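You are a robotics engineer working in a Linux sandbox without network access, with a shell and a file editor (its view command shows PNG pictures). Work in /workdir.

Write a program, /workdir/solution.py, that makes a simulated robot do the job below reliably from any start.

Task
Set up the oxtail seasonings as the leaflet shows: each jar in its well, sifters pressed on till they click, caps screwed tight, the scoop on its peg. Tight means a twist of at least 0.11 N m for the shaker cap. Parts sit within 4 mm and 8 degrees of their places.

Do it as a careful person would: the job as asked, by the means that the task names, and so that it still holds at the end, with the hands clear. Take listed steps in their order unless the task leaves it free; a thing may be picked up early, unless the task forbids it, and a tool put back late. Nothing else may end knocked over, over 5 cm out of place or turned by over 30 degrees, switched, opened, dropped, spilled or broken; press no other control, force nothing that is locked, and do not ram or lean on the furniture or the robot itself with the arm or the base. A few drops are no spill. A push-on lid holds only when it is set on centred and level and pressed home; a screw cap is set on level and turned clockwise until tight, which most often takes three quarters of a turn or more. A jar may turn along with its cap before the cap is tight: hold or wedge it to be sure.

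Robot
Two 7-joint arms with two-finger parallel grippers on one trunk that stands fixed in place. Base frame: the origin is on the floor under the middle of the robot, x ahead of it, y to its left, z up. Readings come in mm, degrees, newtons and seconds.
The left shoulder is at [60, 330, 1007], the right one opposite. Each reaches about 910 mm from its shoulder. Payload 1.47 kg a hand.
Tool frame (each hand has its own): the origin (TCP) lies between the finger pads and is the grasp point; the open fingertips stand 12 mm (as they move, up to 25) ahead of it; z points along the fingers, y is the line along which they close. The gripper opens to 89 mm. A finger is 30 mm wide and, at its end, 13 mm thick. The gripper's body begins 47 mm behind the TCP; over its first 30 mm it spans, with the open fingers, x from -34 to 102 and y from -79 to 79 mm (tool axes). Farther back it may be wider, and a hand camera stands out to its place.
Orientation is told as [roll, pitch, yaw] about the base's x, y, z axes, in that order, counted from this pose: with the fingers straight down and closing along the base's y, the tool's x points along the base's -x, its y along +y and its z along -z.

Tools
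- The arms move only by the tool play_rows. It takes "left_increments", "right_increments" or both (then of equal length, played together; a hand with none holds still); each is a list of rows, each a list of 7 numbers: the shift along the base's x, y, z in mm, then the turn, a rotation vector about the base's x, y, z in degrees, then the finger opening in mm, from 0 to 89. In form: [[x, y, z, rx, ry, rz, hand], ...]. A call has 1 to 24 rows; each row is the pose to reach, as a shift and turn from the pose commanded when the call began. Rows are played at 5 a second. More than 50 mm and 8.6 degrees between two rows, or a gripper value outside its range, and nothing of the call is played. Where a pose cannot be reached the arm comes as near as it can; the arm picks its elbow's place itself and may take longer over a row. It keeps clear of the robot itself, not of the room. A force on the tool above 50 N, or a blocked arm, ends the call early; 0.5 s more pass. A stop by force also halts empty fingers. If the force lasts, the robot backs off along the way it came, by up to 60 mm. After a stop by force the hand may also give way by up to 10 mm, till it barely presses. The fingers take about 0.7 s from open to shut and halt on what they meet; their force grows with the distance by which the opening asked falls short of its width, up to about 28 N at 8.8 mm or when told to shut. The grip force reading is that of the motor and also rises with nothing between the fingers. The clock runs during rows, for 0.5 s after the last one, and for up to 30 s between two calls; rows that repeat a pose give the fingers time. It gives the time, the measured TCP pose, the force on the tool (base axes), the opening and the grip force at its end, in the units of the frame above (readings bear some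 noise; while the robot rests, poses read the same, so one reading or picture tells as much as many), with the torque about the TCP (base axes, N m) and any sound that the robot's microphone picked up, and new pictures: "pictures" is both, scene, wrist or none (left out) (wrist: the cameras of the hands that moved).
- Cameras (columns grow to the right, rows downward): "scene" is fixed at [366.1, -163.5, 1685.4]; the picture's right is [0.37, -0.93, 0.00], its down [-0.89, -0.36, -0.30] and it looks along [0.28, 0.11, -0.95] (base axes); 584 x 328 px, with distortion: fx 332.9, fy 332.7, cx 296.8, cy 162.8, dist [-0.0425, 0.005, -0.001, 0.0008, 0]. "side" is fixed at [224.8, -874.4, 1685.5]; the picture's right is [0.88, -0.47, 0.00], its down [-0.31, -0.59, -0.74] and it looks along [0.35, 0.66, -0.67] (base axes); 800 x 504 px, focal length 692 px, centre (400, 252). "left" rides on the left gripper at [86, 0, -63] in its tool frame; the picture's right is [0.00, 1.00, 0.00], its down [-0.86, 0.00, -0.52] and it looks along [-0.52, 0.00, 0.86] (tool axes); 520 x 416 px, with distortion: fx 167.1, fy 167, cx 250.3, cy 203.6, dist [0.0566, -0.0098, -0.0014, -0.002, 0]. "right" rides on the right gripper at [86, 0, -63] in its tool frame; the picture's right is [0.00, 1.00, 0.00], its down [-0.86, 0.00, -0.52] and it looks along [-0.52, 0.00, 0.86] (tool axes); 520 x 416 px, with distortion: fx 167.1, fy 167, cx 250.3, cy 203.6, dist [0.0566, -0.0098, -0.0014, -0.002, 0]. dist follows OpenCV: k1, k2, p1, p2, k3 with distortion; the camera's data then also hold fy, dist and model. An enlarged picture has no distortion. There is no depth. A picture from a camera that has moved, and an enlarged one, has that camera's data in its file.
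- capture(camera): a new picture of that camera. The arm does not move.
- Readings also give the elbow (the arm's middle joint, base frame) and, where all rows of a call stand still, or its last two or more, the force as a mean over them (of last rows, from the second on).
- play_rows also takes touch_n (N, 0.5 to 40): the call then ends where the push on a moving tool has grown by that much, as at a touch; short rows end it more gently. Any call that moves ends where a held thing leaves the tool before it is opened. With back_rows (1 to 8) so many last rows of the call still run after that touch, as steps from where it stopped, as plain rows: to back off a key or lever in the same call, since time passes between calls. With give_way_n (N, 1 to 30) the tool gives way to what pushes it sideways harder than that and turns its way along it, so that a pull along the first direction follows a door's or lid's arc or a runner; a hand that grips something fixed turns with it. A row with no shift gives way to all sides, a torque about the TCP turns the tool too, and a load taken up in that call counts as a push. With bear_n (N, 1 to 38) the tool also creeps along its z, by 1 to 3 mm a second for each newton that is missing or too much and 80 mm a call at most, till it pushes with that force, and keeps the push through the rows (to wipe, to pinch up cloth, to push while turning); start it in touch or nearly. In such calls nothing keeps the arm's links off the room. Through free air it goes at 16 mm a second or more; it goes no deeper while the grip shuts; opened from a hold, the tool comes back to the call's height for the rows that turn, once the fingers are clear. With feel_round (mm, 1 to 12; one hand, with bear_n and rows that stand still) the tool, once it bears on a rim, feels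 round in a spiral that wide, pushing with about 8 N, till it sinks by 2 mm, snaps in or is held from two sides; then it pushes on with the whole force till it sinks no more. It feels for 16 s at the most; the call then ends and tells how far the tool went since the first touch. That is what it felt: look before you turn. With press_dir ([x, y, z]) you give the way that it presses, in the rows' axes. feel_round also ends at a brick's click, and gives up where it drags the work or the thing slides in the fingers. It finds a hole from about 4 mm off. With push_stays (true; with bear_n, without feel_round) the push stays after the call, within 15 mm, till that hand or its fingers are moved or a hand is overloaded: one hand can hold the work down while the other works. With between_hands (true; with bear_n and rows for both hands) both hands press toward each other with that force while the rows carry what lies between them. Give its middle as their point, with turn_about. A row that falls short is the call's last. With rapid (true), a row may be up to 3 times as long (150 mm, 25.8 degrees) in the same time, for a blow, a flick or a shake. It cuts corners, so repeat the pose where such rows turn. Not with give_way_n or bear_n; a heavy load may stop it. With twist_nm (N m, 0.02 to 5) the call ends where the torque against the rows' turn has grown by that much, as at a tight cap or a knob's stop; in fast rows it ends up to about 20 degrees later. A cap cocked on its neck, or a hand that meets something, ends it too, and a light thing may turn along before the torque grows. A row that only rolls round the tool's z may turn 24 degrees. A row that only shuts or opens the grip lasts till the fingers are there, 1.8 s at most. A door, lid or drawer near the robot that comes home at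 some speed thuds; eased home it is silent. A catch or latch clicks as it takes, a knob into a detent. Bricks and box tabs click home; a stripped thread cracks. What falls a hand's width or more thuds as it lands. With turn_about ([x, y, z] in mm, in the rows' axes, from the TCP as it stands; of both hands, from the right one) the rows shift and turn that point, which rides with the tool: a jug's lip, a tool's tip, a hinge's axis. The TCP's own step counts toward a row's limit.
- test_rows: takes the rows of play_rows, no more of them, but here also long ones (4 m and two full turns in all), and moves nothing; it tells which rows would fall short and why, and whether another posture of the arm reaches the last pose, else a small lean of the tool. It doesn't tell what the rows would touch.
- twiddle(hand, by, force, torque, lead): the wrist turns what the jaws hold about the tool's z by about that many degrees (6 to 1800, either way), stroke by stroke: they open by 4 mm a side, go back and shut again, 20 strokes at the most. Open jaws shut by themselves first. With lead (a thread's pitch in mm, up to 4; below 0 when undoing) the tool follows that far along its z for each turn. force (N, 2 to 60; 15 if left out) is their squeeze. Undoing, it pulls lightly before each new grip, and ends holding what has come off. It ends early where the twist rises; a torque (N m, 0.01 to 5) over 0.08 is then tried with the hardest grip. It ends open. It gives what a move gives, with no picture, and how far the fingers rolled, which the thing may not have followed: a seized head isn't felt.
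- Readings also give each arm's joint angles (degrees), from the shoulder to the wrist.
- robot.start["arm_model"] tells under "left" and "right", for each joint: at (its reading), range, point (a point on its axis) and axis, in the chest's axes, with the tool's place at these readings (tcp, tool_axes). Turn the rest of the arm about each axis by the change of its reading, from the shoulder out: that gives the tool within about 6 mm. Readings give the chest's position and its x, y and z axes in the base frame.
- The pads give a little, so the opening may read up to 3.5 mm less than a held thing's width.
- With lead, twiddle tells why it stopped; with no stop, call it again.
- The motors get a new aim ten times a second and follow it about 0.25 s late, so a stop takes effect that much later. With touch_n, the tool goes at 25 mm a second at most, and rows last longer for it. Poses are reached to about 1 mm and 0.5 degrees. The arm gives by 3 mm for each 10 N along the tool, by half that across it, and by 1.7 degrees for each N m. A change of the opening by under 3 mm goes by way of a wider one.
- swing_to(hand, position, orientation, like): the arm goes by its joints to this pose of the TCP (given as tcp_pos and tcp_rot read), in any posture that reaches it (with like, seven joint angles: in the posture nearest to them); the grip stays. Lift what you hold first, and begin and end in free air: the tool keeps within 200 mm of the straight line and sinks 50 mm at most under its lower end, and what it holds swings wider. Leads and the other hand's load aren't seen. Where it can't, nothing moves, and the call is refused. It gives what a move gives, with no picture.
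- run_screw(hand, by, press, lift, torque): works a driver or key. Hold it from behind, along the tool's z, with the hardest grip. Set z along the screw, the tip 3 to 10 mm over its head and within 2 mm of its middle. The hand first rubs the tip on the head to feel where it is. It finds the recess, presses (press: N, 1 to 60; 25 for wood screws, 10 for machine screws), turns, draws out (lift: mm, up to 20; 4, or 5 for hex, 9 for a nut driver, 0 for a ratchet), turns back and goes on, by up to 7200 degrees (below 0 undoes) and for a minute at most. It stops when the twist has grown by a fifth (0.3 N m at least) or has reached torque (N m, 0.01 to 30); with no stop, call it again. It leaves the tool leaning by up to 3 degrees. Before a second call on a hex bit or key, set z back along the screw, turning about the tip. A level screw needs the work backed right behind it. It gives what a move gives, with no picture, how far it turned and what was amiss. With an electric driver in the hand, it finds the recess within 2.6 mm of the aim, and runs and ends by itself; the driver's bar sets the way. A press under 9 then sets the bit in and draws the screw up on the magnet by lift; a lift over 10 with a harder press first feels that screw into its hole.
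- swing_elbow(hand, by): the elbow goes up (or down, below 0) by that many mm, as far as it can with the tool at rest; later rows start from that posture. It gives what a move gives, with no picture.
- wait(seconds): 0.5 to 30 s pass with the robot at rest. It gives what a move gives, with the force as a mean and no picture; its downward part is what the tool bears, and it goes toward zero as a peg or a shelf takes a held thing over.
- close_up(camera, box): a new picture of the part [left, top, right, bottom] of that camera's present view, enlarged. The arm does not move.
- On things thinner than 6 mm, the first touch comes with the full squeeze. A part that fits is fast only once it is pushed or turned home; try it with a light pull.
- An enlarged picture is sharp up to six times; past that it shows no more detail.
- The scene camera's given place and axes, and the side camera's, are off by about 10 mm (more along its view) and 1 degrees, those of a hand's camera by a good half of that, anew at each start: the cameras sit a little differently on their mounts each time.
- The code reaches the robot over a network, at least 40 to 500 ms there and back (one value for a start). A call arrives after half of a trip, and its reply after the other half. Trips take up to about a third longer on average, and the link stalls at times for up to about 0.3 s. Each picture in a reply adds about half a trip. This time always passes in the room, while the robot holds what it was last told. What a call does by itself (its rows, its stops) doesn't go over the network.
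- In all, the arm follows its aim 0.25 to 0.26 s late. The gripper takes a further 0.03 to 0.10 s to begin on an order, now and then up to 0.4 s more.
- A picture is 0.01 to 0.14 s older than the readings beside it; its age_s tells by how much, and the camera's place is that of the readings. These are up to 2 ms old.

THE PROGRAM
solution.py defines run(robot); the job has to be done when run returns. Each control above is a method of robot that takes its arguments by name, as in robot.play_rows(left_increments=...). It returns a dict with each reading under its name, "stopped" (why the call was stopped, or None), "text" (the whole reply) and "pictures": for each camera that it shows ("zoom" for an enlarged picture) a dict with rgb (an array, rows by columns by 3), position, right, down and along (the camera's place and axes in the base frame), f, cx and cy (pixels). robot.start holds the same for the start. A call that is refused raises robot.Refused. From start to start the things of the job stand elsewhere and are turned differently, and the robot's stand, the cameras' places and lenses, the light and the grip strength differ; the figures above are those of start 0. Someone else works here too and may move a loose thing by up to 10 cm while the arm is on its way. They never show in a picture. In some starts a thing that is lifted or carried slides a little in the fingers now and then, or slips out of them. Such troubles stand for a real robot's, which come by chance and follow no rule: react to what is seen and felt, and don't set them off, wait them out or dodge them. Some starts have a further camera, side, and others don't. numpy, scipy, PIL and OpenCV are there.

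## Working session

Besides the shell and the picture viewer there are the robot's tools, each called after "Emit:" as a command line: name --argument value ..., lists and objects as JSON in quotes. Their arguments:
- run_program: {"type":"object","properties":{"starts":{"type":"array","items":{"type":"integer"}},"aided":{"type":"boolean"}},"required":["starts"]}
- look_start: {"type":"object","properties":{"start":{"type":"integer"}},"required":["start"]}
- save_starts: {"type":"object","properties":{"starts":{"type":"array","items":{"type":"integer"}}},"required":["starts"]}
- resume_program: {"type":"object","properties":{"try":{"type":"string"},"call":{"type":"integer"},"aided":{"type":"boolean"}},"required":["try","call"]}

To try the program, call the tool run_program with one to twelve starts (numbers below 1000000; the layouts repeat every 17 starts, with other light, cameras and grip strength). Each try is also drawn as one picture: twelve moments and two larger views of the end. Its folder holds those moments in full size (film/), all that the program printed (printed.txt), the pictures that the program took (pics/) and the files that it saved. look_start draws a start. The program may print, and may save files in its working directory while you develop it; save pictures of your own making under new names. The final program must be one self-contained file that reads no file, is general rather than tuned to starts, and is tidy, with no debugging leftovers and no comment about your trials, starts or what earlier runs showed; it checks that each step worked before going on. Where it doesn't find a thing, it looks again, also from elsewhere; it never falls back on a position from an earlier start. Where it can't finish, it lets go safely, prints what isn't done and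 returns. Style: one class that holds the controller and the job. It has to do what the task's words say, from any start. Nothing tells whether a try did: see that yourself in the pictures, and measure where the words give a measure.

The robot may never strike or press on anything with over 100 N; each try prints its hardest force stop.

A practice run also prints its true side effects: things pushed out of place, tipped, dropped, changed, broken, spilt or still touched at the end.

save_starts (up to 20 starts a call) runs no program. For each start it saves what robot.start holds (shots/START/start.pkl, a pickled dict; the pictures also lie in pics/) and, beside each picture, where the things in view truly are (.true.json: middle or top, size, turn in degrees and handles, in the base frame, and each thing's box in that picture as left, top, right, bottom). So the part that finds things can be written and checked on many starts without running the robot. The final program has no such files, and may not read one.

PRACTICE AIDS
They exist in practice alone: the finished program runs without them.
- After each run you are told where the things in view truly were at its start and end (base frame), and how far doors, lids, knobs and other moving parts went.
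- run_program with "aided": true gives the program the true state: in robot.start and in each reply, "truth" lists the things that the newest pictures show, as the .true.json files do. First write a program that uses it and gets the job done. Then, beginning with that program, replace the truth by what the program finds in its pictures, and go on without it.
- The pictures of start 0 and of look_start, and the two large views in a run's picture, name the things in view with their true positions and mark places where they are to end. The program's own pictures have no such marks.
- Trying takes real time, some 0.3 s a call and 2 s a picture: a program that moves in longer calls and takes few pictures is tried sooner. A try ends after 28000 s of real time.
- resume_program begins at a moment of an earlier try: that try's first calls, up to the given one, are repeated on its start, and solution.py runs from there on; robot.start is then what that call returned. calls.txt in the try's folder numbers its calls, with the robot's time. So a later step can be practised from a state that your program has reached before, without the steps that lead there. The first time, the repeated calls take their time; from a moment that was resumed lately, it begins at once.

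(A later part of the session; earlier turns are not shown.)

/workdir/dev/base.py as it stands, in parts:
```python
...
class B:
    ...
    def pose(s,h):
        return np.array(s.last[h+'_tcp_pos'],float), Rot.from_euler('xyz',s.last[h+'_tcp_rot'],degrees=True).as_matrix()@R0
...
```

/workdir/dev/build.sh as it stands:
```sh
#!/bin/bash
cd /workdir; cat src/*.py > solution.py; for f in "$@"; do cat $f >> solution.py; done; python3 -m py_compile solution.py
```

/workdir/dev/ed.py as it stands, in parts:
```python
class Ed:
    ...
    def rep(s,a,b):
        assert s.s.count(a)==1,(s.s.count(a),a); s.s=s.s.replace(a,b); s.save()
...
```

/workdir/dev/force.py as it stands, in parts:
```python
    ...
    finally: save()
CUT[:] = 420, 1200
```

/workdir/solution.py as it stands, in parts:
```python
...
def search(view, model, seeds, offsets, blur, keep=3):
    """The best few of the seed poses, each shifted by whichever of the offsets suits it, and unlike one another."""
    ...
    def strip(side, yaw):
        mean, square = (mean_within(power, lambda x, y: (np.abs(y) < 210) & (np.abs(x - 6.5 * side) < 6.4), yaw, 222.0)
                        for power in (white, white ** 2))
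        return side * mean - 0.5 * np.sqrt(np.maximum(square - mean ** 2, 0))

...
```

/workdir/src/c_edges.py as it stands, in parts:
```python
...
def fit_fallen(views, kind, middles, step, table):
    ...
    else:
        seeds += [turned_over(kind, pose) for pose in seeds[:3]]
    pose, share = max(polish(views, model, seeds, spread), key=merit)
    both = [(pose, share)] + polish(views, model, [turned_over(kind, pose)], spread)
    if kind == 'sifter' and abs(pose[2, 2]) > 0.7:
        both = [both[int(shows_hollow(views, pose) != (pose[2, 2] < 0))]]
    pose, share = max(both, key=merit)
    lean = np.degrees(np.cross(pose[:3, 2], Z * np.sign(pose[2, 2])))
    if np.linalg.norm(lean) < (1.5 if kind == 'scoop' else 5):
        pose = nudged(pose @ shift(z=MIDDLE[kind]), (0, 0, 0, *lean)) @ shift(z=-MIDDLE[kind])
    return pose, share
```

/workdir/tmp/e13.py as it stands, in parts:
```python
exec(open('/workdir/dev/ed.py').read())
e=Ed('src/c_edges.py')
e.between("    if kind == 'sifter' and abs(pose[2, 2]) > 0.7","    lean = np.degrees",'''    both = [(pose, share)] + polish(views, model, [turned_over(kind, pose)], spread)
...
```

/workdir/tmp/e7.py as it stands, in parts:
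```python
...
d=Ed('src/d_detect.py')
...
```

```bash
cd /workdir; python3 - <<'E'
import sys; sys.path.insert(0,'dev')
from ed import Ed
Ed('src/c_edges.py').rep("    if np.linalg.norm(lean) < (1.5 if kind == 'scoop' else 5):\n", "    if np.linalg.norm(lean) < 5 and (kind != 'scoop' or abs(pose[2, 0]) < np.radians(1.5)):\n")
E
grep -n "norm(lean)" src/c_edges.py; sed -i 's/^CUT\[:\] = 420, 1200/CUT[:] = 620, 1700/' dev/force.py; dev/build.sh dev/aid.py dev/drop3.py dev/force.py; tail -3 solution.py
```

```text
305:    if np.linalg.norm(lean) < 5 and (kind != 'scoop' or abs(pose[2, 0]) < np.radians(1.5)):
    try: Force(Spy(robot)).run()
    finally: save()
CUT[:] = 620, 1700
```

Emit:
run_program --starts '[5,7,1,9]' --aided true

```text
start 5: the program ran to its end; ended at 1622 s after 620 calls; force stops 0; side effects: none; picture: runs/040_start5/film.png
truly, at the start (base frame, mm): square curry jar middle [578.0, 267.0, 790.0], turned 60.0 degrees; square allspice jar middle [826.0, 186.0, 790.0], turned 25.0 degrees; measuring scoop middle [710.0, -76.0, 749.0], turned 93.0 degrees; sifter middle [752.0, 237.0, 744.0], turned 104.0 degrees; shaker cap middle [560.0, 141.0, 751.0], turned -161.0 degrees; sifter middle [831.0, -59.0, 744.0], turned -4.0 degrees; shaker cap middle [607.0, -147.0, 751.0], turned 150.0 degrees; large curried oxtail piece middle [586.0, -374.0, 761.0], turned 131.0 degrees; large curried oxtail piece middle [654.0, -375.0, 761.0], turned -70.0 degrees; small curried oxtail piece middle [583.0, -448.0, 761.0], turned -70.0 degrees
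truly, at the end (base frame, mm): square curry jar middle [707.0, 136.0, 808.0], turned 1.0 degrees; square allspice jar middle [721.0, 63.0, 800.0], turned 90.0 degrees; measuring scoop middle [631.0, -90.0, 749.0], turned 124.0 degrees; sifter middle [752.0, 237.0, 744.0], turned 104.0 degrees; shaker cap middle [534.0, 94.0, 751.0], turned -177.0 degrees; sifter middle [831.0, -59.0, 744.0], turned -4.0 degrees; shaker cap middle [607.0, -147.0, 751.0], turned 150.0 degrees; large curried oxtail piece middle [587.0, -525.0, 761.0], turned 64.0 degrees; small curried oxtail piece middle [583.0, -448.0, 761.0], turned -70.0 degrees; large curried oxtail piece middle [586.0, -374.0, 761.0], turned 131.0 degrees; butcher tray middle [620.0, -450.0, 747.0], turned -90.0 degrees; small curried oxtail piece middle [654.0, -526.0, 761.0], turned -3.0 degrees
Not found: curry
Not done: the curry jar in its well; the sifter clicked on the curry jar; the sifter clicked on the allspice jar; the cap tight on the curry jar; the cap tight on the allspice jar; the scoop on its peg

start 7: the program ran to its end; ended at 1505 s after 591 calls; force stops 0; side effects: none; picture: runs/040_start7/film.png
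truly, at the start (base frame, mm): square curry jar middle [563.0, 152.0, 790.0], turned -49.0 degrees; square allspice jar middle [738.0, 171.0, 790.0], turned -103.0 degrees; measuring scoop middle [825.0, -59.0, 749.0], turned -76.0 degrees; sifter middle [584.0, 5.0, 744.0], turned 84.0 degrees; shaker cap middle [627.0, -218.0, 751.0], turned 83.0 degrees; sifter middle [680.0, -396.0, 744.0], turned -34.0 degrees; shaker cap middle [733.0, -213.0, 751.0], turned 173.0 degrees; small curried oxtail piece middle [583.0, -598.0, 761.0], turned -70.0 degrees; large curried oxtail piece middle [587.0, -675.0, 761.0], turned 64.0 degrees; large curried oxtail piece middle [587.0, -524.0, 761.0], turned 131.0 degrees; butcher tray middle [620.0, -600.0, 747.0], turned -90.0 degrees; large curried oxtail piece middle [654.0, -600.0, 761.0], turned -3.0 degrees; small curried oxtail piece middle [654.0, -676.0, 761.0], turned -3.0 degrees; large curried oxtail piece middle [654.0, -525.0, 761.0], turned -70.0 degrees
truly, at the end (base frame, mm): square curry jar middle [721.0, 4.0, 798.0], turned -89.0 degrees; square allspice jar middle [721.0, -83.0, 798.0], turned 0.0 degrees; measuring scoop middle [826.0, -27.0, 749.0], turned -75.0 degrees; sifter middle [584.0, 5.0, 744.0], turned 84.0 degrees; shaker cap middle [535.0, -217.0, 751.0], turned 92.0 degrees; sifter middle [680.0, -396.0, 744.0], turned -34.0 degrees; shaker cap middle [733.0, -213.0, 751.0], turned 173.0 degrees; large curried oxtail piece middle [587.0, -524.0, 761.0], turned 131.0 degrees; small curried oxtail piece middle [583.0, -598.0, 761.0], turned -70.0 degrees; pepper sauce pot middle [595.0, 590.0, 756.0], turned -90.0 degrees; large curried oxtail piece middle [587.0, -675.0, 761.0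], turned 64.0 degrees; butcher tray middle [620.0, -600.0, 747.0], turned -90.0 degrees; large curried oxtail piece middle [654.0, -525.0, 761.0], turned -70.0 degrees
Not done: the sifter clicked on the curry jar; the sifter clicked on the allspice jar; the cap tight on the curry jar; the cap tight on the allspice jar; the scoop on its peg

start 1: the program ran to its end; ended at 1360 s after 483 calls; force stops 0; side effects: none; picture: runs/040_start1/film.png
truly, at the start (base frame, mm): square curry jar middle [575.0, 53.0, 790.0], turned 82.0 degrees; square allspice jar middle [606.0, 275.0, 790.0], turned 136.0 degrees; measuring scoop middle [802.0, -16.0, 749.0], turned -65.0 degrees; sifter middle [565.0, 166.0, 744.0], turned -21.0 degrees; shaker cap middle [612.0, -79.0, 751.0], turned -174.0 degrees; sifter middle [553.0, -155.0, 744.0], turned -39.0 degrees; shaker cap middle [699.0, 227.0, 751.0], turned -120.0 degrees; large curried oxtail piece middle [586.0, -424.0, 761.0], turned 131.0 degrees; large curried oxtail piece middle [654.0, -425.0, 761.0], turned -70.0 degrees
truly, at the end (base frame, mm): square curry jar middle [704.0, 114.0, 818.0], turned -175.0 degrees; square allspice jar middle [606.0, 275.0, 790.0], turned 136.0 degrees; measuring scoop middle [792.0, -83.0, 749.0], turned -59.0 degrees; sifter middle [565.0, 166.0, 744.0], turned -21.0 degrees; shaker cap middle [555.0, -60.0, 751.0], turned -173.0 degrees; sifter middle [553.0, -155.0, 744.0], turned -39.0 degrees; shaker cap middle [699.0, 227.0, 751.0], turned -120.0 degrees; small curried oxtail piece middle [583.0, -498.0, 761.0], turned -70.0 degrees; large curried oxtail piece middle [587.0, -575.0, 761.0], turned 64.0 degrees; large curried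 oxtail piece middle [586.0, -424.0, 761.0], turned 131.0 degrees; butcher tray middle [620.0, -500.0, 747.0], turned -90.0 degrees; large curried oxtail piece middle [654.0, -500.0, 761.0], turned -3.0 degrees
Not found: curry
Not done: the curry jar in its well; the allspice jar in its well; the sifter clicked on the curry jar; the sifter clicked on the allspice jar; the cap tight on the curry jar; the cap tight on the allspice jar; the scoop on its peg

start 9: the program ran to its end; ended at 1110 s after 445 calls; force stops 3, the hardest at 50 N; side effects: none; picture: runs/040_start9/film.png
truly, at the start (base frame, mm): square curry jar middle [731.0, 109.0, 790.0], turned 32.0 degrees; square allspice jar middle [598.0, 113.0, 790.0], turned 1.0 degrees; measuring scoop middle [730.0, 235.0, 749.0], turned -158.0 degrees; sifter middle [721.0, -299.0, 744.0], turned -33.0 degrees; shaker cap middle [590.0, -122.0, 751.0], turned 31.0 degrees; sifter middle [570.0, -285.0, 744.0], turned -152.0 degrees; shaker cap middle [731.0, -220.0, 751.0], turned -86.0 degrees
truly, at the end (base frame, mm): square curry jar middle [720.0, 3.0, 798.0], turned 90.0 degrees; square allspice jar middle [722.0, -84.0, 798.0], turned 0.0 degrees; measuring scoop middle [682.0, 259.0, 749.0], turned -146.0 degrees; sifter middle [721.0, -299.0, 744.0], turned -33.0 degrees; shaker cap middle [577.0, -89.0, 751.0], turned 26.0 degrees; sifter middle [570.0, -285.0, 744.0], turned -152.0 degrees; shaker cap middle [731.0, -220.0, 751.0], turned -86.0 degrees; large curried oxtail piece middle [587.0, -524.0, 761.0], turned 131.0 degrees; small curried oxtail piece middle [583.0, -598.0, 761.0], turned -70.0 degrees; pepper sauce pot middle [595.0, 590.0, 756.0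], turned -90.0 degrees; large curried oxtail piece middle [587.0, -675.0, 761.0], turned 64.0 degrees; butcher tray middle [620.0, -600.0, 747.0], turned -90.0 degrees; large curried oxtail piece middle [654.0, -525.0, 761.0], turned -70.0 degrees
Not done: the sifter clicked on the curry jar; the sifter clicked on the allspice jar; the cap tight on the curry jar; the cap tight on the allspice jar; the scoop on its peg
```

```bash
cd /workdir; for s in 5 1; do echo == $s; grep -v '^  \.' runs/040_start$s/log.txt | cut -c1-200 | tail -n +14 | head -120; done
```

```text
== 5
>push_clear red @58
PUSH red [559.7,141.8,750.6] ('left',[134.1,0.0,0.0],[-16.0,-59.9])
>survey @66
  ! swing left [-29.5,-33.0,-2.7,131.6,-1.6,81.4,-151.6] None
  p22 examine scene green 0.71 moved [3.2,2.2,0.0] off[-0.8,-0.8,-0.5] yaw0 tilt0/0 
  p23 examine scene curry 0.74 moved [-3.9,-10.9,0.0] off[0.1,1.1,-0.6] yaw0 tilt0/0 
  p24 examine scene first sifter 1.00 moved [2.6,-0.3,0.0] off[0.6,-0.3,-0.5] yaw-0 tilt0/0 
  p25 examine scene second sifter 1.00 moved [1.4,2.2,0.0] off[1.4,-1.8,-0.5] yaw0 tilt0/0 
  p26 examine scene allspice 0.80 moved [7.8,20.8,0.0] off[0.8,-0.2,-0.6] yaw-0 tilt0/0 
>inspect red . . @75
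  p29 fallen cap 0.84 [534.3,94.4,750.8] tilt 0 off[0.3,0.4,-0.3] yaw0 tilt0/0
>inspect scoop . . @84
  p32 fallen scoop 0.92 [633.5,-89.1,744.4] tilt 0 off[0.5,-0.1,-1.6] yaw0 tilt0/0
>put allspice None @96
>take allspice left [-155.0,-30.0,0.0] [0.0,0.0,68.0] @96
  p33 examine left allspice 0.79 moved [-0.7,0.2,0.0] off[0.1,0.0,-0.6] yaw-1 tilt0/0 
  p34 examine left allspice 0.61 moved [0.3,-0.4,0.0] off[0.3,-0.4,-0.6] yaw-1 tilt0/0 
>grasp allspice left [0,0,68] [826,186,739] @105
>seat left [722,67,747] @110
DROP allspice from [44.0,-44.0,86.0]
<seat False
>survey @117
  p36 examine scene green 0.70 moved [3.2,2.2,0.0] off[-0.8,-0.8,-0.5] yaw0 tilt0/0 
  p37 examine scene curry 0.73 moved [-3.8,-10.9,0.0] off[0.2,1.1,-0.6] yaw0 tilt0/0 
  p38 examine scene first sifter 0.99 moved [-0.4,2.7,0.0] off[0.6,-0.3,-0.5] yaw-0 tilt0/0 
  p39 examine scene second sifter 1.00 moved [1.5,2.2,0.0] off[1.5,-1.8,-0.5] yaw0 tilt0/0 
>inspect red . . @124
  p42 fallen cap 0.89 [534.2,94.5,750.8] tilt 0 off[0.2,0.5,-0.3] yaw0 tilt0/0
>inspect scoop . . @133
  p45 fallen scoop 0.93 [632.1,-90.2,744.2] tilt 0 off[1.1,-0.2,-1.8] yaw-0 tilt0/0
>inspect allspice . . @145
  ! swing right [-29.6,-33.1,-2.5,131.6,-1.6,81.4,-151.6] None
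  p48 fallen jar 0.79 [606.3,3.6,762.0] tilt 90 off[0.4,0.5,-1.0] yaw1 tilt90/90
>push_clear allspice @158
PUSH allspice [606.3,3.6,762.0] ('left',[148.7,0.0,0.0],[53.7,-31.0])
>survey @167
  p50 examine scene green 0.71 moved [3.2,2.2,0.0] off[-0.8,-0.8,-0.5] yaw0 tilt0/0 
  p51 examine scene curry 0.73 moved [-3.9,-10.9,0.0] off[0.1,1.1,-0.6] yaw0 tilt0/0 
  p52 examine scene first sifter 0.99 moved [-0.4,2.7,0.0] off[0.6,-0.3,-0.5] yaw-0 tilt0/0 
  p53 examine scene second sifter 0.99 moved [1.4,2.2,0.0] off[1.4,-1.8,-0.5] yaw-0 tilt0/0 
>inspect red . . @175
  ! 427s #177 l n20  at[537.5,96.8,926.0] a[44,0,0] e[-5.8,-0.7,3.0,0.4] F[0.3,0.0,-0.5] T[-0.02,0.03,0.05] w89.0 j[-22,22,54] 
  p56 fallen cap 0.90 [534.4,94.4,751.2] tilt 0 off[0.4,0.4,0.1] yaw0 tilt0/0
>inspect scoop . . @184
  p59 fallen scoop 0.93 [632.1,-90.3,744.3] tilt 0 off[1.1,-0.3,-1.7] yaw-0 tilt0/0
>inspect allspice . . @196
  p62 fallen jar 0.79 [652.7,-23.8,761.9] tilt 90 off[-0.2,0.0,-1.1] yaw0 tilt90/90
>put_aside allspice @206
>take allspice left [113.0,-47.0,-27.0] [-13.3,4.3,50.5] @206
  ! swing right [-30.0,-33.0,-2.5,131.6,-1.2,81.4,-152.0] None
  p63 examine left allspice 0.95 moved [0.8,-0.5,0.0] off[0.5,-0.6,-1.1] yaw-44 tilt90/90 
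  p64 examine left allspice 0.85 moved [0.1,0.0,0.0] off[0.6,-0.5,-1.1] yaw-44 tilt90/90 
>grasp allspice left [-13,4,50] [688,-61,762] @216
  ! 538s #219 l n3 {'touch_n': 4} at[649.7,-27.4,776.4] a[113,-47,-27] e[-0.6,-0.1,1.2,0.1] F[-1.5,1.0,3.2] T[-0.03,0.0,-0.02] w62.0 j[28,49,4] the force on the tool changed by as much
  ! 539s #220 l n3  at[649.8,-28.8,781.0] a[113,-47,-27] e[0.1,-1.4,4.6,0.4] F[-1.2,0.1,4.8] T[-0.14,0.09,0.03] w52.7 j[28,48,4] 
>set_down left @221
>hover left [560,180,739] 6.0 @221
  p65 held True 1.00 [8.5,1.4,-1.3] 4 prior off[1.7,4.5,3.0] yaw-0 tilt0/1 now off[0.6,0.9,-1.6] yaw0 tilt4/1
  ! 569s #228 l n6 {'touch_n': 3} at[561.0,163.3,792.8] a[90,44,-1] e[0.1,0.0,7.7,0.2] F[-0.3,0.9,-0.5] T[-0.05,-0.02,-0.03] w46.2 j[35,42,-2] the force on the tool changed by as much
>confirm left allspice [560,180,739] @230
  p66 examine left allspice 0.79 moved [2.4,-2.1,0.0] off[1.4,-5.1,-0.6] yaw-1 tilt0/0 
  p67 examine left allspice 0.51 moved [1.3,3.8,0.0] off[0.3,0.8,-0.6] yaw-0 tilt0/0 
  p68 examine left allspice 0.55 moved [2.0,3.9,0.0] off[1.0,0.9,-0.6] yaw0 tilt0/0 
<confirm False
>take allspice left [90.0,-5.0,0.0] [0.0,0.0,68.0] @237
  p69 examine left allspice 0.80 moved [-0.5,-0.1,0.0] off[0.5,0.8,-0.6] yaw-0 tilt0/0 
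  p70 examine left allspice 0.88 moved [0.0,0.1,0.0] off[0.5,0.9,-0.6] yaw-0 tilt0/0 
>grasp allspice left [0,0,68] [562,184,739] @242
>seat left [722,67,747] @247
>hover left [722,67,747] 32.5 @247
  p71 held True 0.75 [1.3,1.2,-0.3] 1 prior off[-0.5,1.5,-1.0] yaw-0 tilt0/0 now off[0.1,0.4,-0.6] yaw-0 tilt1/0
>seat_jar left [722,67,747] @253
  ! 616s #254 l n12 {'touch_n': 6} at[720.7,66.7,815.0] a[-180,-5,0] e[-0.2,-1.2,7.8,0.5] F[-0.3,-0.1,0.2] T[0.0,0.02,0.0] w46.1 j[28,57,-11] the force on the tool changed by as much
>confirm left allspice [722,67,747] @256
  p72 examine left allspice 0.82 moved [-0.2,0.6,0.0] off[-0.5,0.4,-0.9] yaw0 tilt0/0 
>put curry None @257
>take curry left [150.0,-0.0,0.0] [0.0,0.0,68.0] @257
  p73 examine left curry 0.86 moved [0.3,-0.8,0.0] off[0.4,0.3,-0.6] yaw0 tilt0/0 
  p74 examine left curry 0.82 moved [-0.2,-0.1,0.0] off[0.2,0.2,-0.6] yaw0 tilt0/0 
>grasp curry left [0,0,68] [578,267,739] @262
>seat left [722,155,747] @267
DROP curry from [29.0,76.0,86.0]
  ! 646s #272 l n7  at[718.5,155.2,897.5] a[91,28,-2] e[-2.6,0.4,-57.2,0.1] F[0.6,0.4,-0.1] T[-0.02,0.0,0.0] w89.0 j[26,70,-10]   the arm can=row 2 (row 2: the arm is stretched; short by 16.0 mm and 0
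  ! 649s #274 l n5  at[717.8,155.5,903.1] a[91,28,-2] e[-0.7,0.3,-34.4,0.1] F[0.3,0.0,-0.5] T[0.01,0.0,0.01] w0.0 j[26,71,-11]   the arm can=row 1 (row 1: the arm is stretched; short by 7.0 mm and 0.0
<seat False
>survey @274
  p76 examine scene green 0.71 moved [3.2,2.2,0.0] off[-0.8,-0.8,-0.5] yaw0 tilt0/0 
  p77 examine scene first sifter 1.00 moved [1.4,2.2,0.0] off[1.4,-1.8,-0.5] yaw-0 tilt0/0 
  p78 examine scene second sifter 1.00 moved [-0.3,-3.4,0.0] off[0.7,-0.4,-0.5] yaw0 tilt0/0 
>inspect red . . @281
  p81 fallen cap 0.81 [534.4,94.4,750.8] tilt 0 off[0.4,0.4,-0.3] yaw-0 tilt0/0
>inspect curry . . @290
  p84 fallen jar 0.43 [700.6,108.3,787.6] tilt 180 off[-6.4,-27.7,-20.2] yaw30 tilt180/60
>inspect curry . . @300
  p87 fallen jar 0.42 [707.6,167.7,774.5] tilt 106 off[0.8,31.7,-33.5] yaw-0 tilt106/60
>inspect scoop . . @310
  p90 fallen scoop 0.93 [632.2,-90.3,744.3] tilt 0 off[1.2,-0.3,-1.7] yaw-0 tilt0/0
>inspect curry . . @328
  p94 fallen jar 0.46 [705.8,122.6,796.6] tilt 78 off[-1.1,-13.6,-11.4] yaw13 tilt78/60
>inspect curry . . @337
  p97 fallen jar 0.47 [701.7,136.6,802.5] tilt 57 off[-5.3,0.7,-5.6] yaw-1 tilt57/60
>inspect curry . . @350
  p101 fallen jar 0.42 [713.9,60.8,803.6] tilt 65 off[-7.0,-2.2,3.5] yaw6 tilt65/5
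>inspect curry . . @360
  p104 fallen jar 0.65 [721.6,60.8,799.0] tilt 0 off[0.6,-2.2,-1.2] yaw-2 tilt0/5
  ! swing left [-30.0,-33.0,-2.3,131.5,-1.4,81.5,-151.8] None
>inspect curry . . @378
  p108 fallen jar 0.27 [846.8,-365.1,806.4] tilt 180 off[125.8,-428.1,6.6] yaw14 tilt180/5
>inspect curry . . @391
  p112 fallen jar 0.44 [654.3,-436.0,744.1] tilt 91 off[-66.7,-498.8,-55.9] yaw-8 tilt91/5
>inspect curry . . @400
  p115 fallen jar 0.34 [660.2,-524.8,775.8] tilt 91 off[-61.0,-587.8,-24.2] yaw1 tilt91/5
>inspect curry . . @414
  p119 fallen jar 0.41 [699.0,108.7,784.4] tilt 180 off[-8.0,-27.3,-23.4] yaw33 tilt180/60
>inspect curry . . @423
  p122 fallen jar 0.40 [713.9,168.1,774.3] tilt 94 off[7.1,32.1,-33.6] yaw-0 tilt94/60
>inspect curry . . @436
  p126 fallen jar 0.41 [706.4,165.3,777.6] tilt 90 off[-0.8,29.3,-30.4] yaw0 tilt90/60
>inspect curry . . @445
  p129 fallen jar 0.48 [702.0,136.6,802.4] tilt 57 off[-5.0,0.8,-5.7] yaw-1 tilt57/60
== 1
PUSH scoop [803.0,-16.5,745.7] ('right',[-151.7,-45.0,0.0],[0.0,-142.0])
>push_clear red @61
PUSH red [612.3,-79.2,751.2] ('right',[-158.1,0.0,0.0],[-59.9,16.0])
>survey @66
  p22 examine scene green 0.91 moved [1.1,1.9,0.0] off[1.1,-0.1,0.1] yaw-0 tilt0/0 
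  p23 examine scene curry 0.78 moved [-3.3,-0.4,0.0] off[0.7,0.6,0.0] yaw-3 tilt0/0 
  p24 examine scene first sifter 0.97 moved [1.1,-0.4,0.0] off[0.1,-1.4,0.1] yaw-0 tilt0/0 
  p25 examine scene second sifter 1.00 moved [1.7,1.2,0.0] off[0.7,0.2,0.1] yaw0 tilt0/0 
  p26 examine scene allspice 0.77 moved [1.4,11.9,0.0] off[1.4,0.9,0.0] yaw-1 tilt0/0 
>inspect red . . @75
  p29 fallen cap 0.90 [555.8,-60.2,750.7] tilt 0 off[0.8,-0.2,-0.4] yaw0 tilt0/0
>inspect scoop . . @84
  p32 fallen scoop 0.91 [792.8,-82.9,745.5] tilt 0 off[0.8,0.1,-0.5] yaw-0 tilt0/0
>put curry None @94
>take curry left [79.0,-5.0,0.0] [0.0,0.0,68.0] @94
  p33 examine left curry 0.89 moved [1.0,-0.7,0.0] off[1.7,-0.1,0.0] yaw-0 tilt0/0 
  p34 examine left curry 0.88 moved [-0.3,0.2,0.0] off[1.4,0.1,0.0] yaw-0 tilt0/0 
>grasp curry left [0,0,68] [576,53,740] @102
>seat left [722,104,747] @107
DROP curry from [25.0,31.0,85.0]
<seat False
>survey @114
  p36 examine scene green 0.91 moved [1.1,1.9,0.0] off[1.1,-0.1,0.1] yaw0 tilt0/0 
  p37 examine scene first sifter 0.97 moved [1.1,-0.4,0.0] off[0.1,-1.4,0.1] yaw-0 tilt0/0 
  p38 examine scene second sifter 1.00 moved [1.7,1.2,0.0] off[0.7,0.2,0.1] yaw0 tilt0/0 
  p39 examine scene allspice 0.75 moved [1.4,12.0,0.0] off[1.4,1.0,0.0] yaw-1 tilt0/0 
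>inspect red . . @121
  p42 fallen cap 0.90 [555.5,-60.4,751.0] tilt 0 off[0.5,-0.4,-0.1] yaw0 tilt0/0
>inspect curry . . @130
  ! swing right [-28.7,-33.2,-3.2,131.7,-1.9,81.3,-151.0] None
  p45 fallen jar 0.50 [708.3,112.9,805.8] tilt 130 off[4.1,-1.1,-12.1] yaw-5 tilt130/27
>inspect curry . . @143
  ! swing left [-29.0,-32.9,-3.3,131.5,-1.6,81.6,-151.7] None
  p48 fallen jar 0.35 [574.2,-569.8,754.7] tilt 100 off[-129.9,-683.7,-63.3] yaw-24 tilt100/27
>inspect scoop . . @156
  p51 fallen scoop 0.85 [792.9,-82.9,745.1] tilt 0 off[0.9,0.1,-0.9] yaw-0 tilt0/0
>inspect curry . . @172
  p55 fallen jar 0.40 [690.3,122.4,810.0] tilt 180 off[-13.7,8.4,-7.8] yaw-12 tilt180/27
>inspect curry . . @181
  p58 fallen jar 0.50 [709.3,115.5,822.2] tilt 52 off[5.4,1.5,4.0] yaw-5 tilt52/27
>inspect curry . . @194
  p62 fallen jar 0.52 [690.3,122.8,808.9] tilt 180 off[-13.7,8.8,-8.9] yaw-3 tilt180/27
>inspect curry . . @203
  p65 fallen jar 0.53 [693.9,118.8,820.7] tilt 0 off[-10.1,4.8,2.5] yaw-6 tilt0/27
>inspect curry . . @219
  p69 fallen jar 0.32 [609.7,286.4,773.7] tilt 0 off[3.7,11.4,-16.5] yaw-43 tilt0/0
  ! swing left [-28.9,-32.8,-3.1,131.4,-1.9,81.6,-151.3] None
>inspect curry . . @237
  p73 fallen jar 0.43 [655.7,-484.9,757.4] tilt 89 off[-48.3,-598.7,-60.6] yaw-10 tilt89/27
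>inspect curry . . @246
  p76 fallen jar 0.34 [651.7,-575.0,754.0] tilt 102 off[-52.5,-689.0,-63.9] yaw-8 tilt102/27
>inspect curry . . @260
  p80 fallen jar 0.43 [695.6,117.5,832.6] tilt 95 off[-8.4,3.3,14.6] yaw-5 tilt95/27
>inspect curry . . @269
  p83 fallen jar 0.38 [574.3,-570.1,753.2] tilt 101 off[-129.9,-684.0,-64.8] yaw-34 tilt101/27
  ! swing right [-30.0,-32.9,-2.5,131.5,-1.2,81.5,-152.0] None
>inspect curry . . @288
  p87 fallen jar 0.48 [691.9,121.4,811.3] tilt 0 off[-12.1,7.4,-6.9] yaw-13 tilt0/27
>inspect curry . . @297
  p90 fallen jar 0.46 [717.8,116.4,797.0] tilt 88 off[14.0,2.3,-21.0] yaw-8 tilt88/27
>inspect curry . . @310
  p94 fallen jar 0.54 [690.1,122.6,807.8] tilt 180 off[-13.9,8.6,-10.0] yaw-4 tilt180/27
>inspect curry . . @319
  p97 fallen jar 0.48 [694.4,118.9,819.4] tilt 0 off[-9.6,4.9,1.2] yaw-5 tilt0/27
  ! swing left [-29.5,-33.1,-2.6,131.6,-1.7,81.5,-151.6] None
>inspect curry . . @336
  p101 fallen jar 0.20 [857.3,-415.7,782.3] tilt 102 off[153.5,-529.7,-35.7] yaw7 tilt102/27
>inspect curry . . @349
  p105 fallen jar 0.45 [655.8,-485.3,757.1] tilt 89 off[-48.2,-599.1,-60.9] yaw-11 tilt89/27
>inspect curry . . @358
  p108 fallen jar 0.34 [652.1,-577.2,749.7] tilt 92 off[-52.1,-691.2,-68.3] yaw-8 tilt92/27
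>inspect curry . . @372
  p112 fallen jar 0.46 [695.9,116.9,833.7] tilt 98 off[-8.1,2.7,15.8] yaw-4 tilt98/27
>inspect curry . . @381
  p115 fallen jar 0.36 [576.6,-570.0,756.2] tilt 97 off[-127.6,-683.9,-61.7] yaw-35 tilt97/27
>inspect curry . . @399
  p119 fallen jar 0.45 [730.6,103.0,775.3] tilt 109 off[26.6,-10.8,-42.7] yaw-11 tilt109/27
>inspect curry . . @408
  p122 fallen jar 0.48 [692.0,121.4,809.3] tilt 180 off[-12.0,7.4,-8.5] yaw2 tilt180/27
>inspect curry . . @421
  p126 fallen jar 0.51 [691.6,121.0,811.9] tilt 180 off[-12.4,7.0,-5.9] yaw-11 tilt180/27
>inspect curry . . @430
  p129 fallen jar 0.46 [687.4,120.1,809.0] tilt 180 off[-16.6,6.1,-8.8] yaw-6 tilt180/27
  ! swing left [-29.0,-32.9,-3.2,131.5,-1.5,81.4,-151.4] None
>inspect curry . . @447
  p133 fallen jar 0.07 [905.3,-446.7,779.4] tilt 82 off[201.1,-560.6,-38.6] yaw-33 tilt82/27
>inspect curry . . @460
  p137 fallen jar 0.35 [654.5,-484.6,760.0] tilt 90 off[-49.5,-598.8,-58.0] yaw-11 tilt90/27
>inspect curry . . @469
  p140 fallen jar 0.42 [649.0,-424.8,755.5] tilt 100 off[-54.8,-538.8,-62.5] yaw-2 tilt100/27
<survey False
<put False
  ! swing right [-29.2,-33.2,-3.0,131.7,-1.6,81.3,-151.7] None
```

```bash
cd /workdir; for s in 9; do echo == $s; grep -v '^  \.' runs/040_start$s/log.txt | grep -v 'examine scene' | cut -c1-220 | tail -n +14 | head -130; done
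```

```text
== 9
>inspect scoop . . @87
  p32 fallen scoop 0.82 [682.4,259.2,745.1] tilt 0 off[0.4,0.2,-0.9] yaw-0 tilt0/0
>put allspice None @99
>take allspice right [-179.0,-5.0,-0.0] [0.0,0.0,68.0] @99
  p33 examine right allspice 0.81 moved [-0.4,-1.8,0.0] off[-0.4,-0.8,0.0] yaw-1 tilt0/0 
  p34 examine right allspice 0.84 moved [0.0,0.1,0.0] off[-0.5,-0.7,0.0] yaw-1 tilt0/0 
>grasp allspice right [0,0,68] [598,112,740] @108
>seat right [721,-85,747] @113
  ! 280s #116 r n7  at[659.1,12.7,875.0] a[-180,5,1] e[-1.5,1.1,-9.8,17.6] F[0.3,0.6,-1.2] T[0.01,-0.03,0.0] w45.8 j[28,68,7]   the arm can=row 3 (row 3: the arm is stretched; short by 3.0 mm and 6.0 degrees)
DROP allspice from [-47.0,52.0,69.0]
  ! 283s #118 r n7  at[659.0,11.8,882.3] a[-180,5,1] e[-0.4,-0.7,-64.7,3.7] F[-0.1,0.1,1.0] T[-0.02,0.01,-0.01] w88.7 j[28,68,7]   the arm can=row 1 (row 1: the arm is stretched; short by 7.0 mm and 0.0 degrees)
  ! 286s #120 r n5  at[656.4,11.2,894.9] a[-180,5,1] e[-2.6,-0.6,-27.4,0.0] F[0.3,0.0,-0.1] T[-0.01,-0.02,0.0] w0.0 j[28,67,7]   the arm can=row 2 (row 2: the arm is stretched; short by 14.0 mm and 0.0 degrees)
<seat False
>survey @120
>inspect red . . @128
  p42 fallen cap 0.91 [577.2,-89.7,751.0] tilt 0 off[0.2,-0.7,-0.1] yaw0 tilt0/0
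>inspect scoop . . @137
  ! swing right [-30.0,-32.8,-2.5,131.4,-1.2,81.6,-152.1] None
  p45 fallen scoop 0.80 [682.4,259.3,745.0] tilt 0 off[0.4,0.3,-1.0] yaw-0 tilt0/0
>inspect allspice . . @150
  p48 fallen jar 0.79 [570.8,20.7,763.8] tilt 91 off[1.0,-0.3,0.8] yaw-0 tilt91/90
>push_clear allspice @160
PUSH allspice [570.8,20.7,763.8] ('left',[145.2,0.0,0.0],[0.0,142.0])
>survey @165
>inspect red . . @173
  p56 fallen cap 0.93 [577.2,-89.7,751.0] tilt 0 off[0.2,-0.7,-0.1] yaw0 tilt0/0
>inspect scoop . . @182
  p59 fallen scoop 0.79 [682.3,259.0,744.7] tilt 0 off[0.3,0.0,-1.3] yaw-0 tilt0/0
>inspect allspice . . @194
  ! swing left [-29.8,-33.0,-2.5,131.5,-1.4,81.4,-151.6] None
  p62 fallen jar 0.79 [591.8,147.8,763.1] tilt 90 off[0.0,-1.2,0.1] yaw0 tilt90/90
>put_aside allspice @207
>take allspice left [171.0,-42.0,25.0] [-13.3,-4.3,50.5] @207
  p63 examine left allspice 0.79 moved [-0.1,-0.2,0.0] off[0.0,-1.2,0.1] yaw34 tilt90/90 
  p64 examine left allspice 0.89 moved [-0.2,-0.2,0.0] off[-0.2,-1.3,0.1] yaw34 tilt90/90 
>grasp allspice left [-13,-4,50] [637,125,763] @213
  ! 546s #217 l n3  at[594.9,153.4,780.4] a[170,-42,25] e[0.9,1.6,3.7,0.3] F[-1.2,0.7,4.6] T[0.18,-0.05,0.04] w53.9 j[3,27,13] 
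>set_down left @218
>hover left [560,20,740] 6.0 @218
  p65 held True 0.91 [-1.2,-1.8,0.9] 1 prior off[1.9,0.8,0.6] yaw0 tilt0/1 now off[0.4,-0.9,0.8] yaw0 tilt0/1
  ! 578s #226 l n6 {'touch_n': 3} at[561.1,41.1,791.1] a[-91,45,1] e[-0.4,0.7,8.5,0.2] F[-0.5,0.9,-0.7] T[-0.07,0.05,0.04] w46.2 j[34,33,-18] the force on the tool changed by as much
>confirm left allspice [560,20,740] @228
  p66 examine left allspice 0.73 moved [2.0,5.7,0.0] off[0.0,4.7,0.0] yaw-0 tilt0/0 
  p67 examine left allspice 0.74 moved [1.9,-0.1,0.0] off[-0.1,-1.1,0.0] yaw-2 tilt0/0 
>take allspice right [-92.0,-5.0,-0.0] [0.0,0.0,68.0] @233
  ! 605s #238 r n3  at[563.7,8.7,901.7] a[-92,-5,0] e[1.9,-7.2,4.1,0.4] F[0.2,0.1,-0.4] T[0.05,0.02,-0.04] w62.2 j[28,28,5] 
  p68 examine right allspice 0.96 moved [0.1,-0.3,0.0] off[0.0,-1.4,0.0] yaw-1 tilt0/0 
  p69 examine right allspice 0.74 moved [0.0,-0.1,0.0] off[0.0,-1.5,0.0] yaw-1 tilt0/0 
>grasp allspice right [0,0,68] [562,20,740] @241
>seat right [721,-85,747] @246
>hover right [721,-85,747] 32.5 @246
  p70 held True 0.74 [5.1,-0.1,2.1] 3 prior off[-1.3,-0.8,2.3] yaw-0 tilt0/0 now off[1.4,-0.9,0.5] yaw0 tilt3/0
>seat_jar right [721,-85,747] @252
  ! 633s #253 r n13 {'touch_n': 6} at[721.8,-83.6,843.5] a[180,-2,0] e[1.2,0.9,34.0,0.2] F[0.2,-1.4,-0.3] T[0.01,0.01,-0.03] w46.1 j[28,57,-14] the force on the tool changed by as much
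>feel_in right 8 @253
  ! 637s #254 r n3 {'bear_n': 8,'feel_round': 5,'press_dir': [0,0,-1]} at[723.3,-83.8,818.2] a[-180,-4,0] e[1.5,-0.2,-25.3,1.6] F[0.9,-0.3,1.6] T[0.04,-0.03,-0.01] w46.1 j[28,57,-14] it sank and bears again,or is held fr
>confirm right allspice [721,-85,747] @256
  p71 examine right allspice 0.90 moved [0.2,0.6,0.0] off[-0.4,-0.1,-0.3] yaw-1 tilt0/0 
>put curry None @257
>take curry left [122.0,-15.0,0.0] [0.0,0.0,68.0] @257
  p72 examine left curry 0.78 moved [-0.3,-1.2,0.0] off[0.0,-0.7,0.0] yaw0 tilt0/0 
  p73 examine left curry 0.79 moved [0.3,0.2,0.0] off[0.3,-0.6,0.0] yaw-0 tilt0/0 
>grasp curry left [0,0,68] [731,108,740] @265
>seat left [721,3,747] @270
  ! 676s #273 l n7  at[720.5,27.3,878.6] a[170,-1,7] e[-1.9,3.6,-6.7,12.3] F[0.1,-0.5,-1.1] T[0.04,0.01,-0.01] w46.2 j[26,74,-23]   the arm can=row 4 (row 4: the arm is stretched; short by 5.0 mm and 7.0 degrees)
DROP curry from [9.0,63.0,73.0]
  ! 678s #275 l n7  at[719.1,27.4,884.9] a[170,-1,7] e[-1.8,0.8,-65.0,2.4] F[0.7,0.0,-0.2] T[-0.04,-0.02,-0.03] w88.6 j[27,67,-19]   the arm can=row 1 (row 1: the arm is stretched; short by 8.0 mm and 0.0 degrees)
  ! 680s #276 l n3  at[719.1,25.6,890.4] a[170,-2,8] e[0.0,-1.8,5.5,0.4] F[0.4,-1.0,4.1] T[-0.08,0.11,0.03] w37.6 j[26,68,-18] 
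>hover left [721,3,747] 32.5 @277
  ! 685s #279 l n8  at[727.7,6.2,892.1] a[180,-16,-1] e[6.2,2.8,22.2,1.6] F[4.2,4.8,19.4] T[0.52,0.08,-0.11] w37.0 j[45,55,-32] 
<hover False
  ! 687s #280 l n4  at[724.4,5.8,892.8] a[180,-16,-1] e[-3.3,-0.4,-11.3,0.7] F[3.0,3.2,7.8] T[0.3,-0.03,-0.07] w37.0 j[45,54,-32] 
>hover left [721,5,747] 32.5 @280
  ! 689s #282 l n4  at[727.6,6.0,892.0] a[-180,-17,0] e[6.1,1.4,22.1,1.7] F[8.0,4.4,29.3] T[-0.05,0.05,-0.01] w37.5 j[45,54,-31] the arm was blocked; the commanded pose  stops so far=1
<hover False
>hover left [721,2,747] 32.5 @283
  ! 693s #285 l n5  at[728.0,4.0,891.5] a[-180,-17,0] e[6.5,1.8,21.6,1.6] F[5.2,2.8,19.3] T[0.27,0.07,-0.09] w37.5 j[44,54,-30]  stops so far=1
<hover False
  ! 695s #286 l n4  at[725.2,3.8,892.5] a[-180,-16,0] e[-2.8,-0.2,-11.0,0.6] F[3.4,2.0,8.6] T[0.18,-0.07,-0.01] w37.5 j[44,54,-30]  stops so far=1
>hover left [723,3,747] 32.5 @286
  ! 697s #288 l n4  at[728.8,3.9,891.5] a[180,-16,0] e[6.1,0.5,21.6,1.4] F[8.9,3.3,30.1] T[0.0,0.07,-0.01] w37.5 j[44,54,-29] the arm was blocked; the commanded pose  stops so far=2
<hover False
>hover left [720,3,747] 32.5 @289
  ! 701s #291 l n5  at[727.2,2.4,891.6] a[-180,-16,1] e[6.9,-1.0,21.7,1.5] F[5.0,0.6,19.8] T[0.01,0.05,-0.04] w37.5 j[44,54,-29]  stops so far=2
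<hover False
  ! 703s #292 l n4  at[724.8,2.8,892.2] a[-180,-16,1] e[-2.4,0.4,-11.4,0.6] F[2.7,-0.8,8.4] T[-0.12,-0.05,0.03] w37.5 j[44,54,-29]  stops so far=2
>set_down left @292
>hover left [560,20,740] 6.0 @292
  ! 713s #294 l n18  at[621.2,4.2,860.9] a[124,-16,-3] e[61.2,-15.7,25.2,34.8] F[0.8,-0.6,-1.4] T[-0.01,0.04,-0.02] w38.4 j[40,32,-13] the force on the tool passed its limit a stops so far=3,the hardest at 50 N
<hover False
>hover left [560,60,740] 6.0 @294
  ! 723s #296 l n13  at[567.6,56.4,850.6] a[59,-15,-2] e[7.6,-3.5,14.9,2.3] F[3.6,-2.6,17.4] T[-0.02,-0.29,-0.05] w37.3 j[20,27,4]  stops so far=3,the hardest at 50 N
<hover False
>hover left [580,100,740] 6.0 @296
  ! 731s #298 l n5  at[578.2,77.2,852.9] a[57,-17,-3] e[-1.8,-22.7,17.2,4.5] F[-2.6,-0.7,2.6] T[-0.08,0.1,-0.01] w37.3 j[17,28,4] the force on the tool passed its limit a stops so far=4,the hardest at 50 N
<hover False
>hover left [600,-200,740] 6.0 @298
  ! 739s #300 l n18  at[587.0,26.3,849.0] a[75,-17,-2] e[-12.2,225.8,12.9,74.2] F[-0.5,0.5,1.6] T[0.05,0.11,0.03] w37.3 j[24,30,2] the force on the tool passed its limit a stops so far=5,the hardest at 50 N
<hover False
>hover left [580,140,745] 6.0 @300
  ! 747s #302 l n7  at[573.8,120.2,845.5] a[60,0,-1] e[2.6,-4.5,7.2,1.1] F[1.2,-4.5,10.7] T[-0.06,0.09,-0.01] w37.3 j[25,24,-3]  stops so far=5,the hardest at 50 N
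  p74 held True 0.52 [18.4,-1.8,31.5] 18 prior off[-5.7,-7.9,37.2] yaw-11 tilt15/1 now off[-6.2,-11.1,7.4] yaw-11 tilt4/1
  ! 752s #304 l n6 {'touch_n': 3} at[568.2,119.4,845.9] a[60,7,1] e[2.6,4.8,-9.4,11.3] F[-0.7,-0.7,-1.3] T[0.04,-0.02,0.01] w37.3 j[30,23,-6] the force on the tool changed by as much stops so far=5,the hardest at 50 N
<hover False
>hover left [620,120,741] 6.0 @304
  p75 held True 0.51 [-46.1,-0.7,5.4] 24 prior off[-5.9,-11.1,7.4] yaw-11 tilt3/0 now off[7.5,10.9,-1.1] yaw-13 tilt21/0
  ! 769s #311 l n6 {'touch_n': 3} at[618.9,119.9,852.3] a[62,-24,0] e[0.8,-0.9,5.8,0.1] F[-0.4,0.2,-0.3] T[0.03,-0.03,0.03] w37.3 j[9,36,5] the force on the tool changed by as much stops so far=5,the hardest at 50 N
<seat False
>survey @313
>inspect red . . @319
  p82 fallen cap 0.94 [577.2,-89.5,751.5] tilt 0 off[0.2,-0.5,0.4] yaw-0 tilt0/0
>inspect curry . . @328
  ! swing right [-30.0,-33.0,-2.4,131.5,-1.3,81.5,-151.7] None
  p85 fallen jar 0.64 [602.0,91.1,790.5] tilt 0 off[0.0,-2.9,0.3] yaw-7 tilt0/0
>inspect scoop . . @341
  p88 fallen scoop 0.72 [682.9,258.3,750.5] tilt 5 off[0.7,-0.7,4.5] yaw-1 tilt5/0
>take curry left [61.0,-15.0,-0.0] [0.0,0.0,68.0] @351
  p89 examine left curry 0.79 moved [0.0,1.8,0.0] off[0.1,-1.1,0.3] yaw0 tilt0/0 
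  p90 examine left curry 0.75 moved [0.2,-0.1,0.0] off[0.3,-1.2,0.3] yaw1 tilt0/0 
>grasp curry left [0,0,68] [602,93,740] @357
>seat left [721,3,747] @362
>hover left [721,3,747] 32.5 @362
  p91 held True 0.63 [-0.7,-0.9,24.5] 8 prior off[1.6,-2.3,28.1] yaw-0 tilt0/9 now off[0.5,-1.7,3.7] yaw-0 tilt8/9
<hover False
>set_down left @366
>hover left [560,20,740] 6.0 @366
  p92 held True 0.63 [0.3,-0.2,-0.8] 0 prior off[-0.6,-2.5,3.6] yaw0 tilt0/1 now off[-0.4,-3.0,4.4] yaw0 tilt0/1
  ! 929s #373 l n6 {'touch_n': 3} at[558.9,13.3,836.7] a[91,-7,1] e[-0.6,-0.8,12.8,0.3] F[-0.4,-1.0,-1.7] T[0.01,0.01,-0.01] w46.0 j[20,30,12] the force on the tool changed by as much stops so far=5,the hardest at 50 N
>hover left [560,60,740] 6.0 @373
  p93 held True 0.77 [-1.4,0.0,4.5] 2 prior off[-1.2,-2.6,4.8] yaw0 tilt0/1 now off[0.3,-1.1,0.1] yaw1 tilt1/1
```

```bash
cd /workdir; dev/build.sh; awk 'length>120' solution.py; python3 -m pyflakes solution.py 2>&1 | head; wc solution.py; grep -h "held True\|held False" runs/0{27,29,31,33,35,37}_*/log.txt | awk '{print}' | python3 -c "
import sys,re,numpy as np
rows=[]
for l in sys.stdin:
    m=re.search(r'held (\w+) ([\d.]+) \[([^\]]+)\] (\d+)',l)
    v=np.array(eval('['+m[3]+']')); rows.append((np.linalg.norm(v),int(m[4]),l.strip()[:90]))
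rows.sort(reverse=True)
print(len(rows))
for r in rows[:25]: print(r)
"
```

```text
python3.13: No module named pyflakes
 1847 11305 92600 solution.py
Traceback (most recent call last):
  File "<string>", line 6, in <module>
    v=np.array(eval('['+m[3]+']')); rows.append((np.linalg.norm(v),int(m[4]),l.strip()[:90]))
                        ~^^^
TypeError: 'NoneType' object is not subscriptable
```

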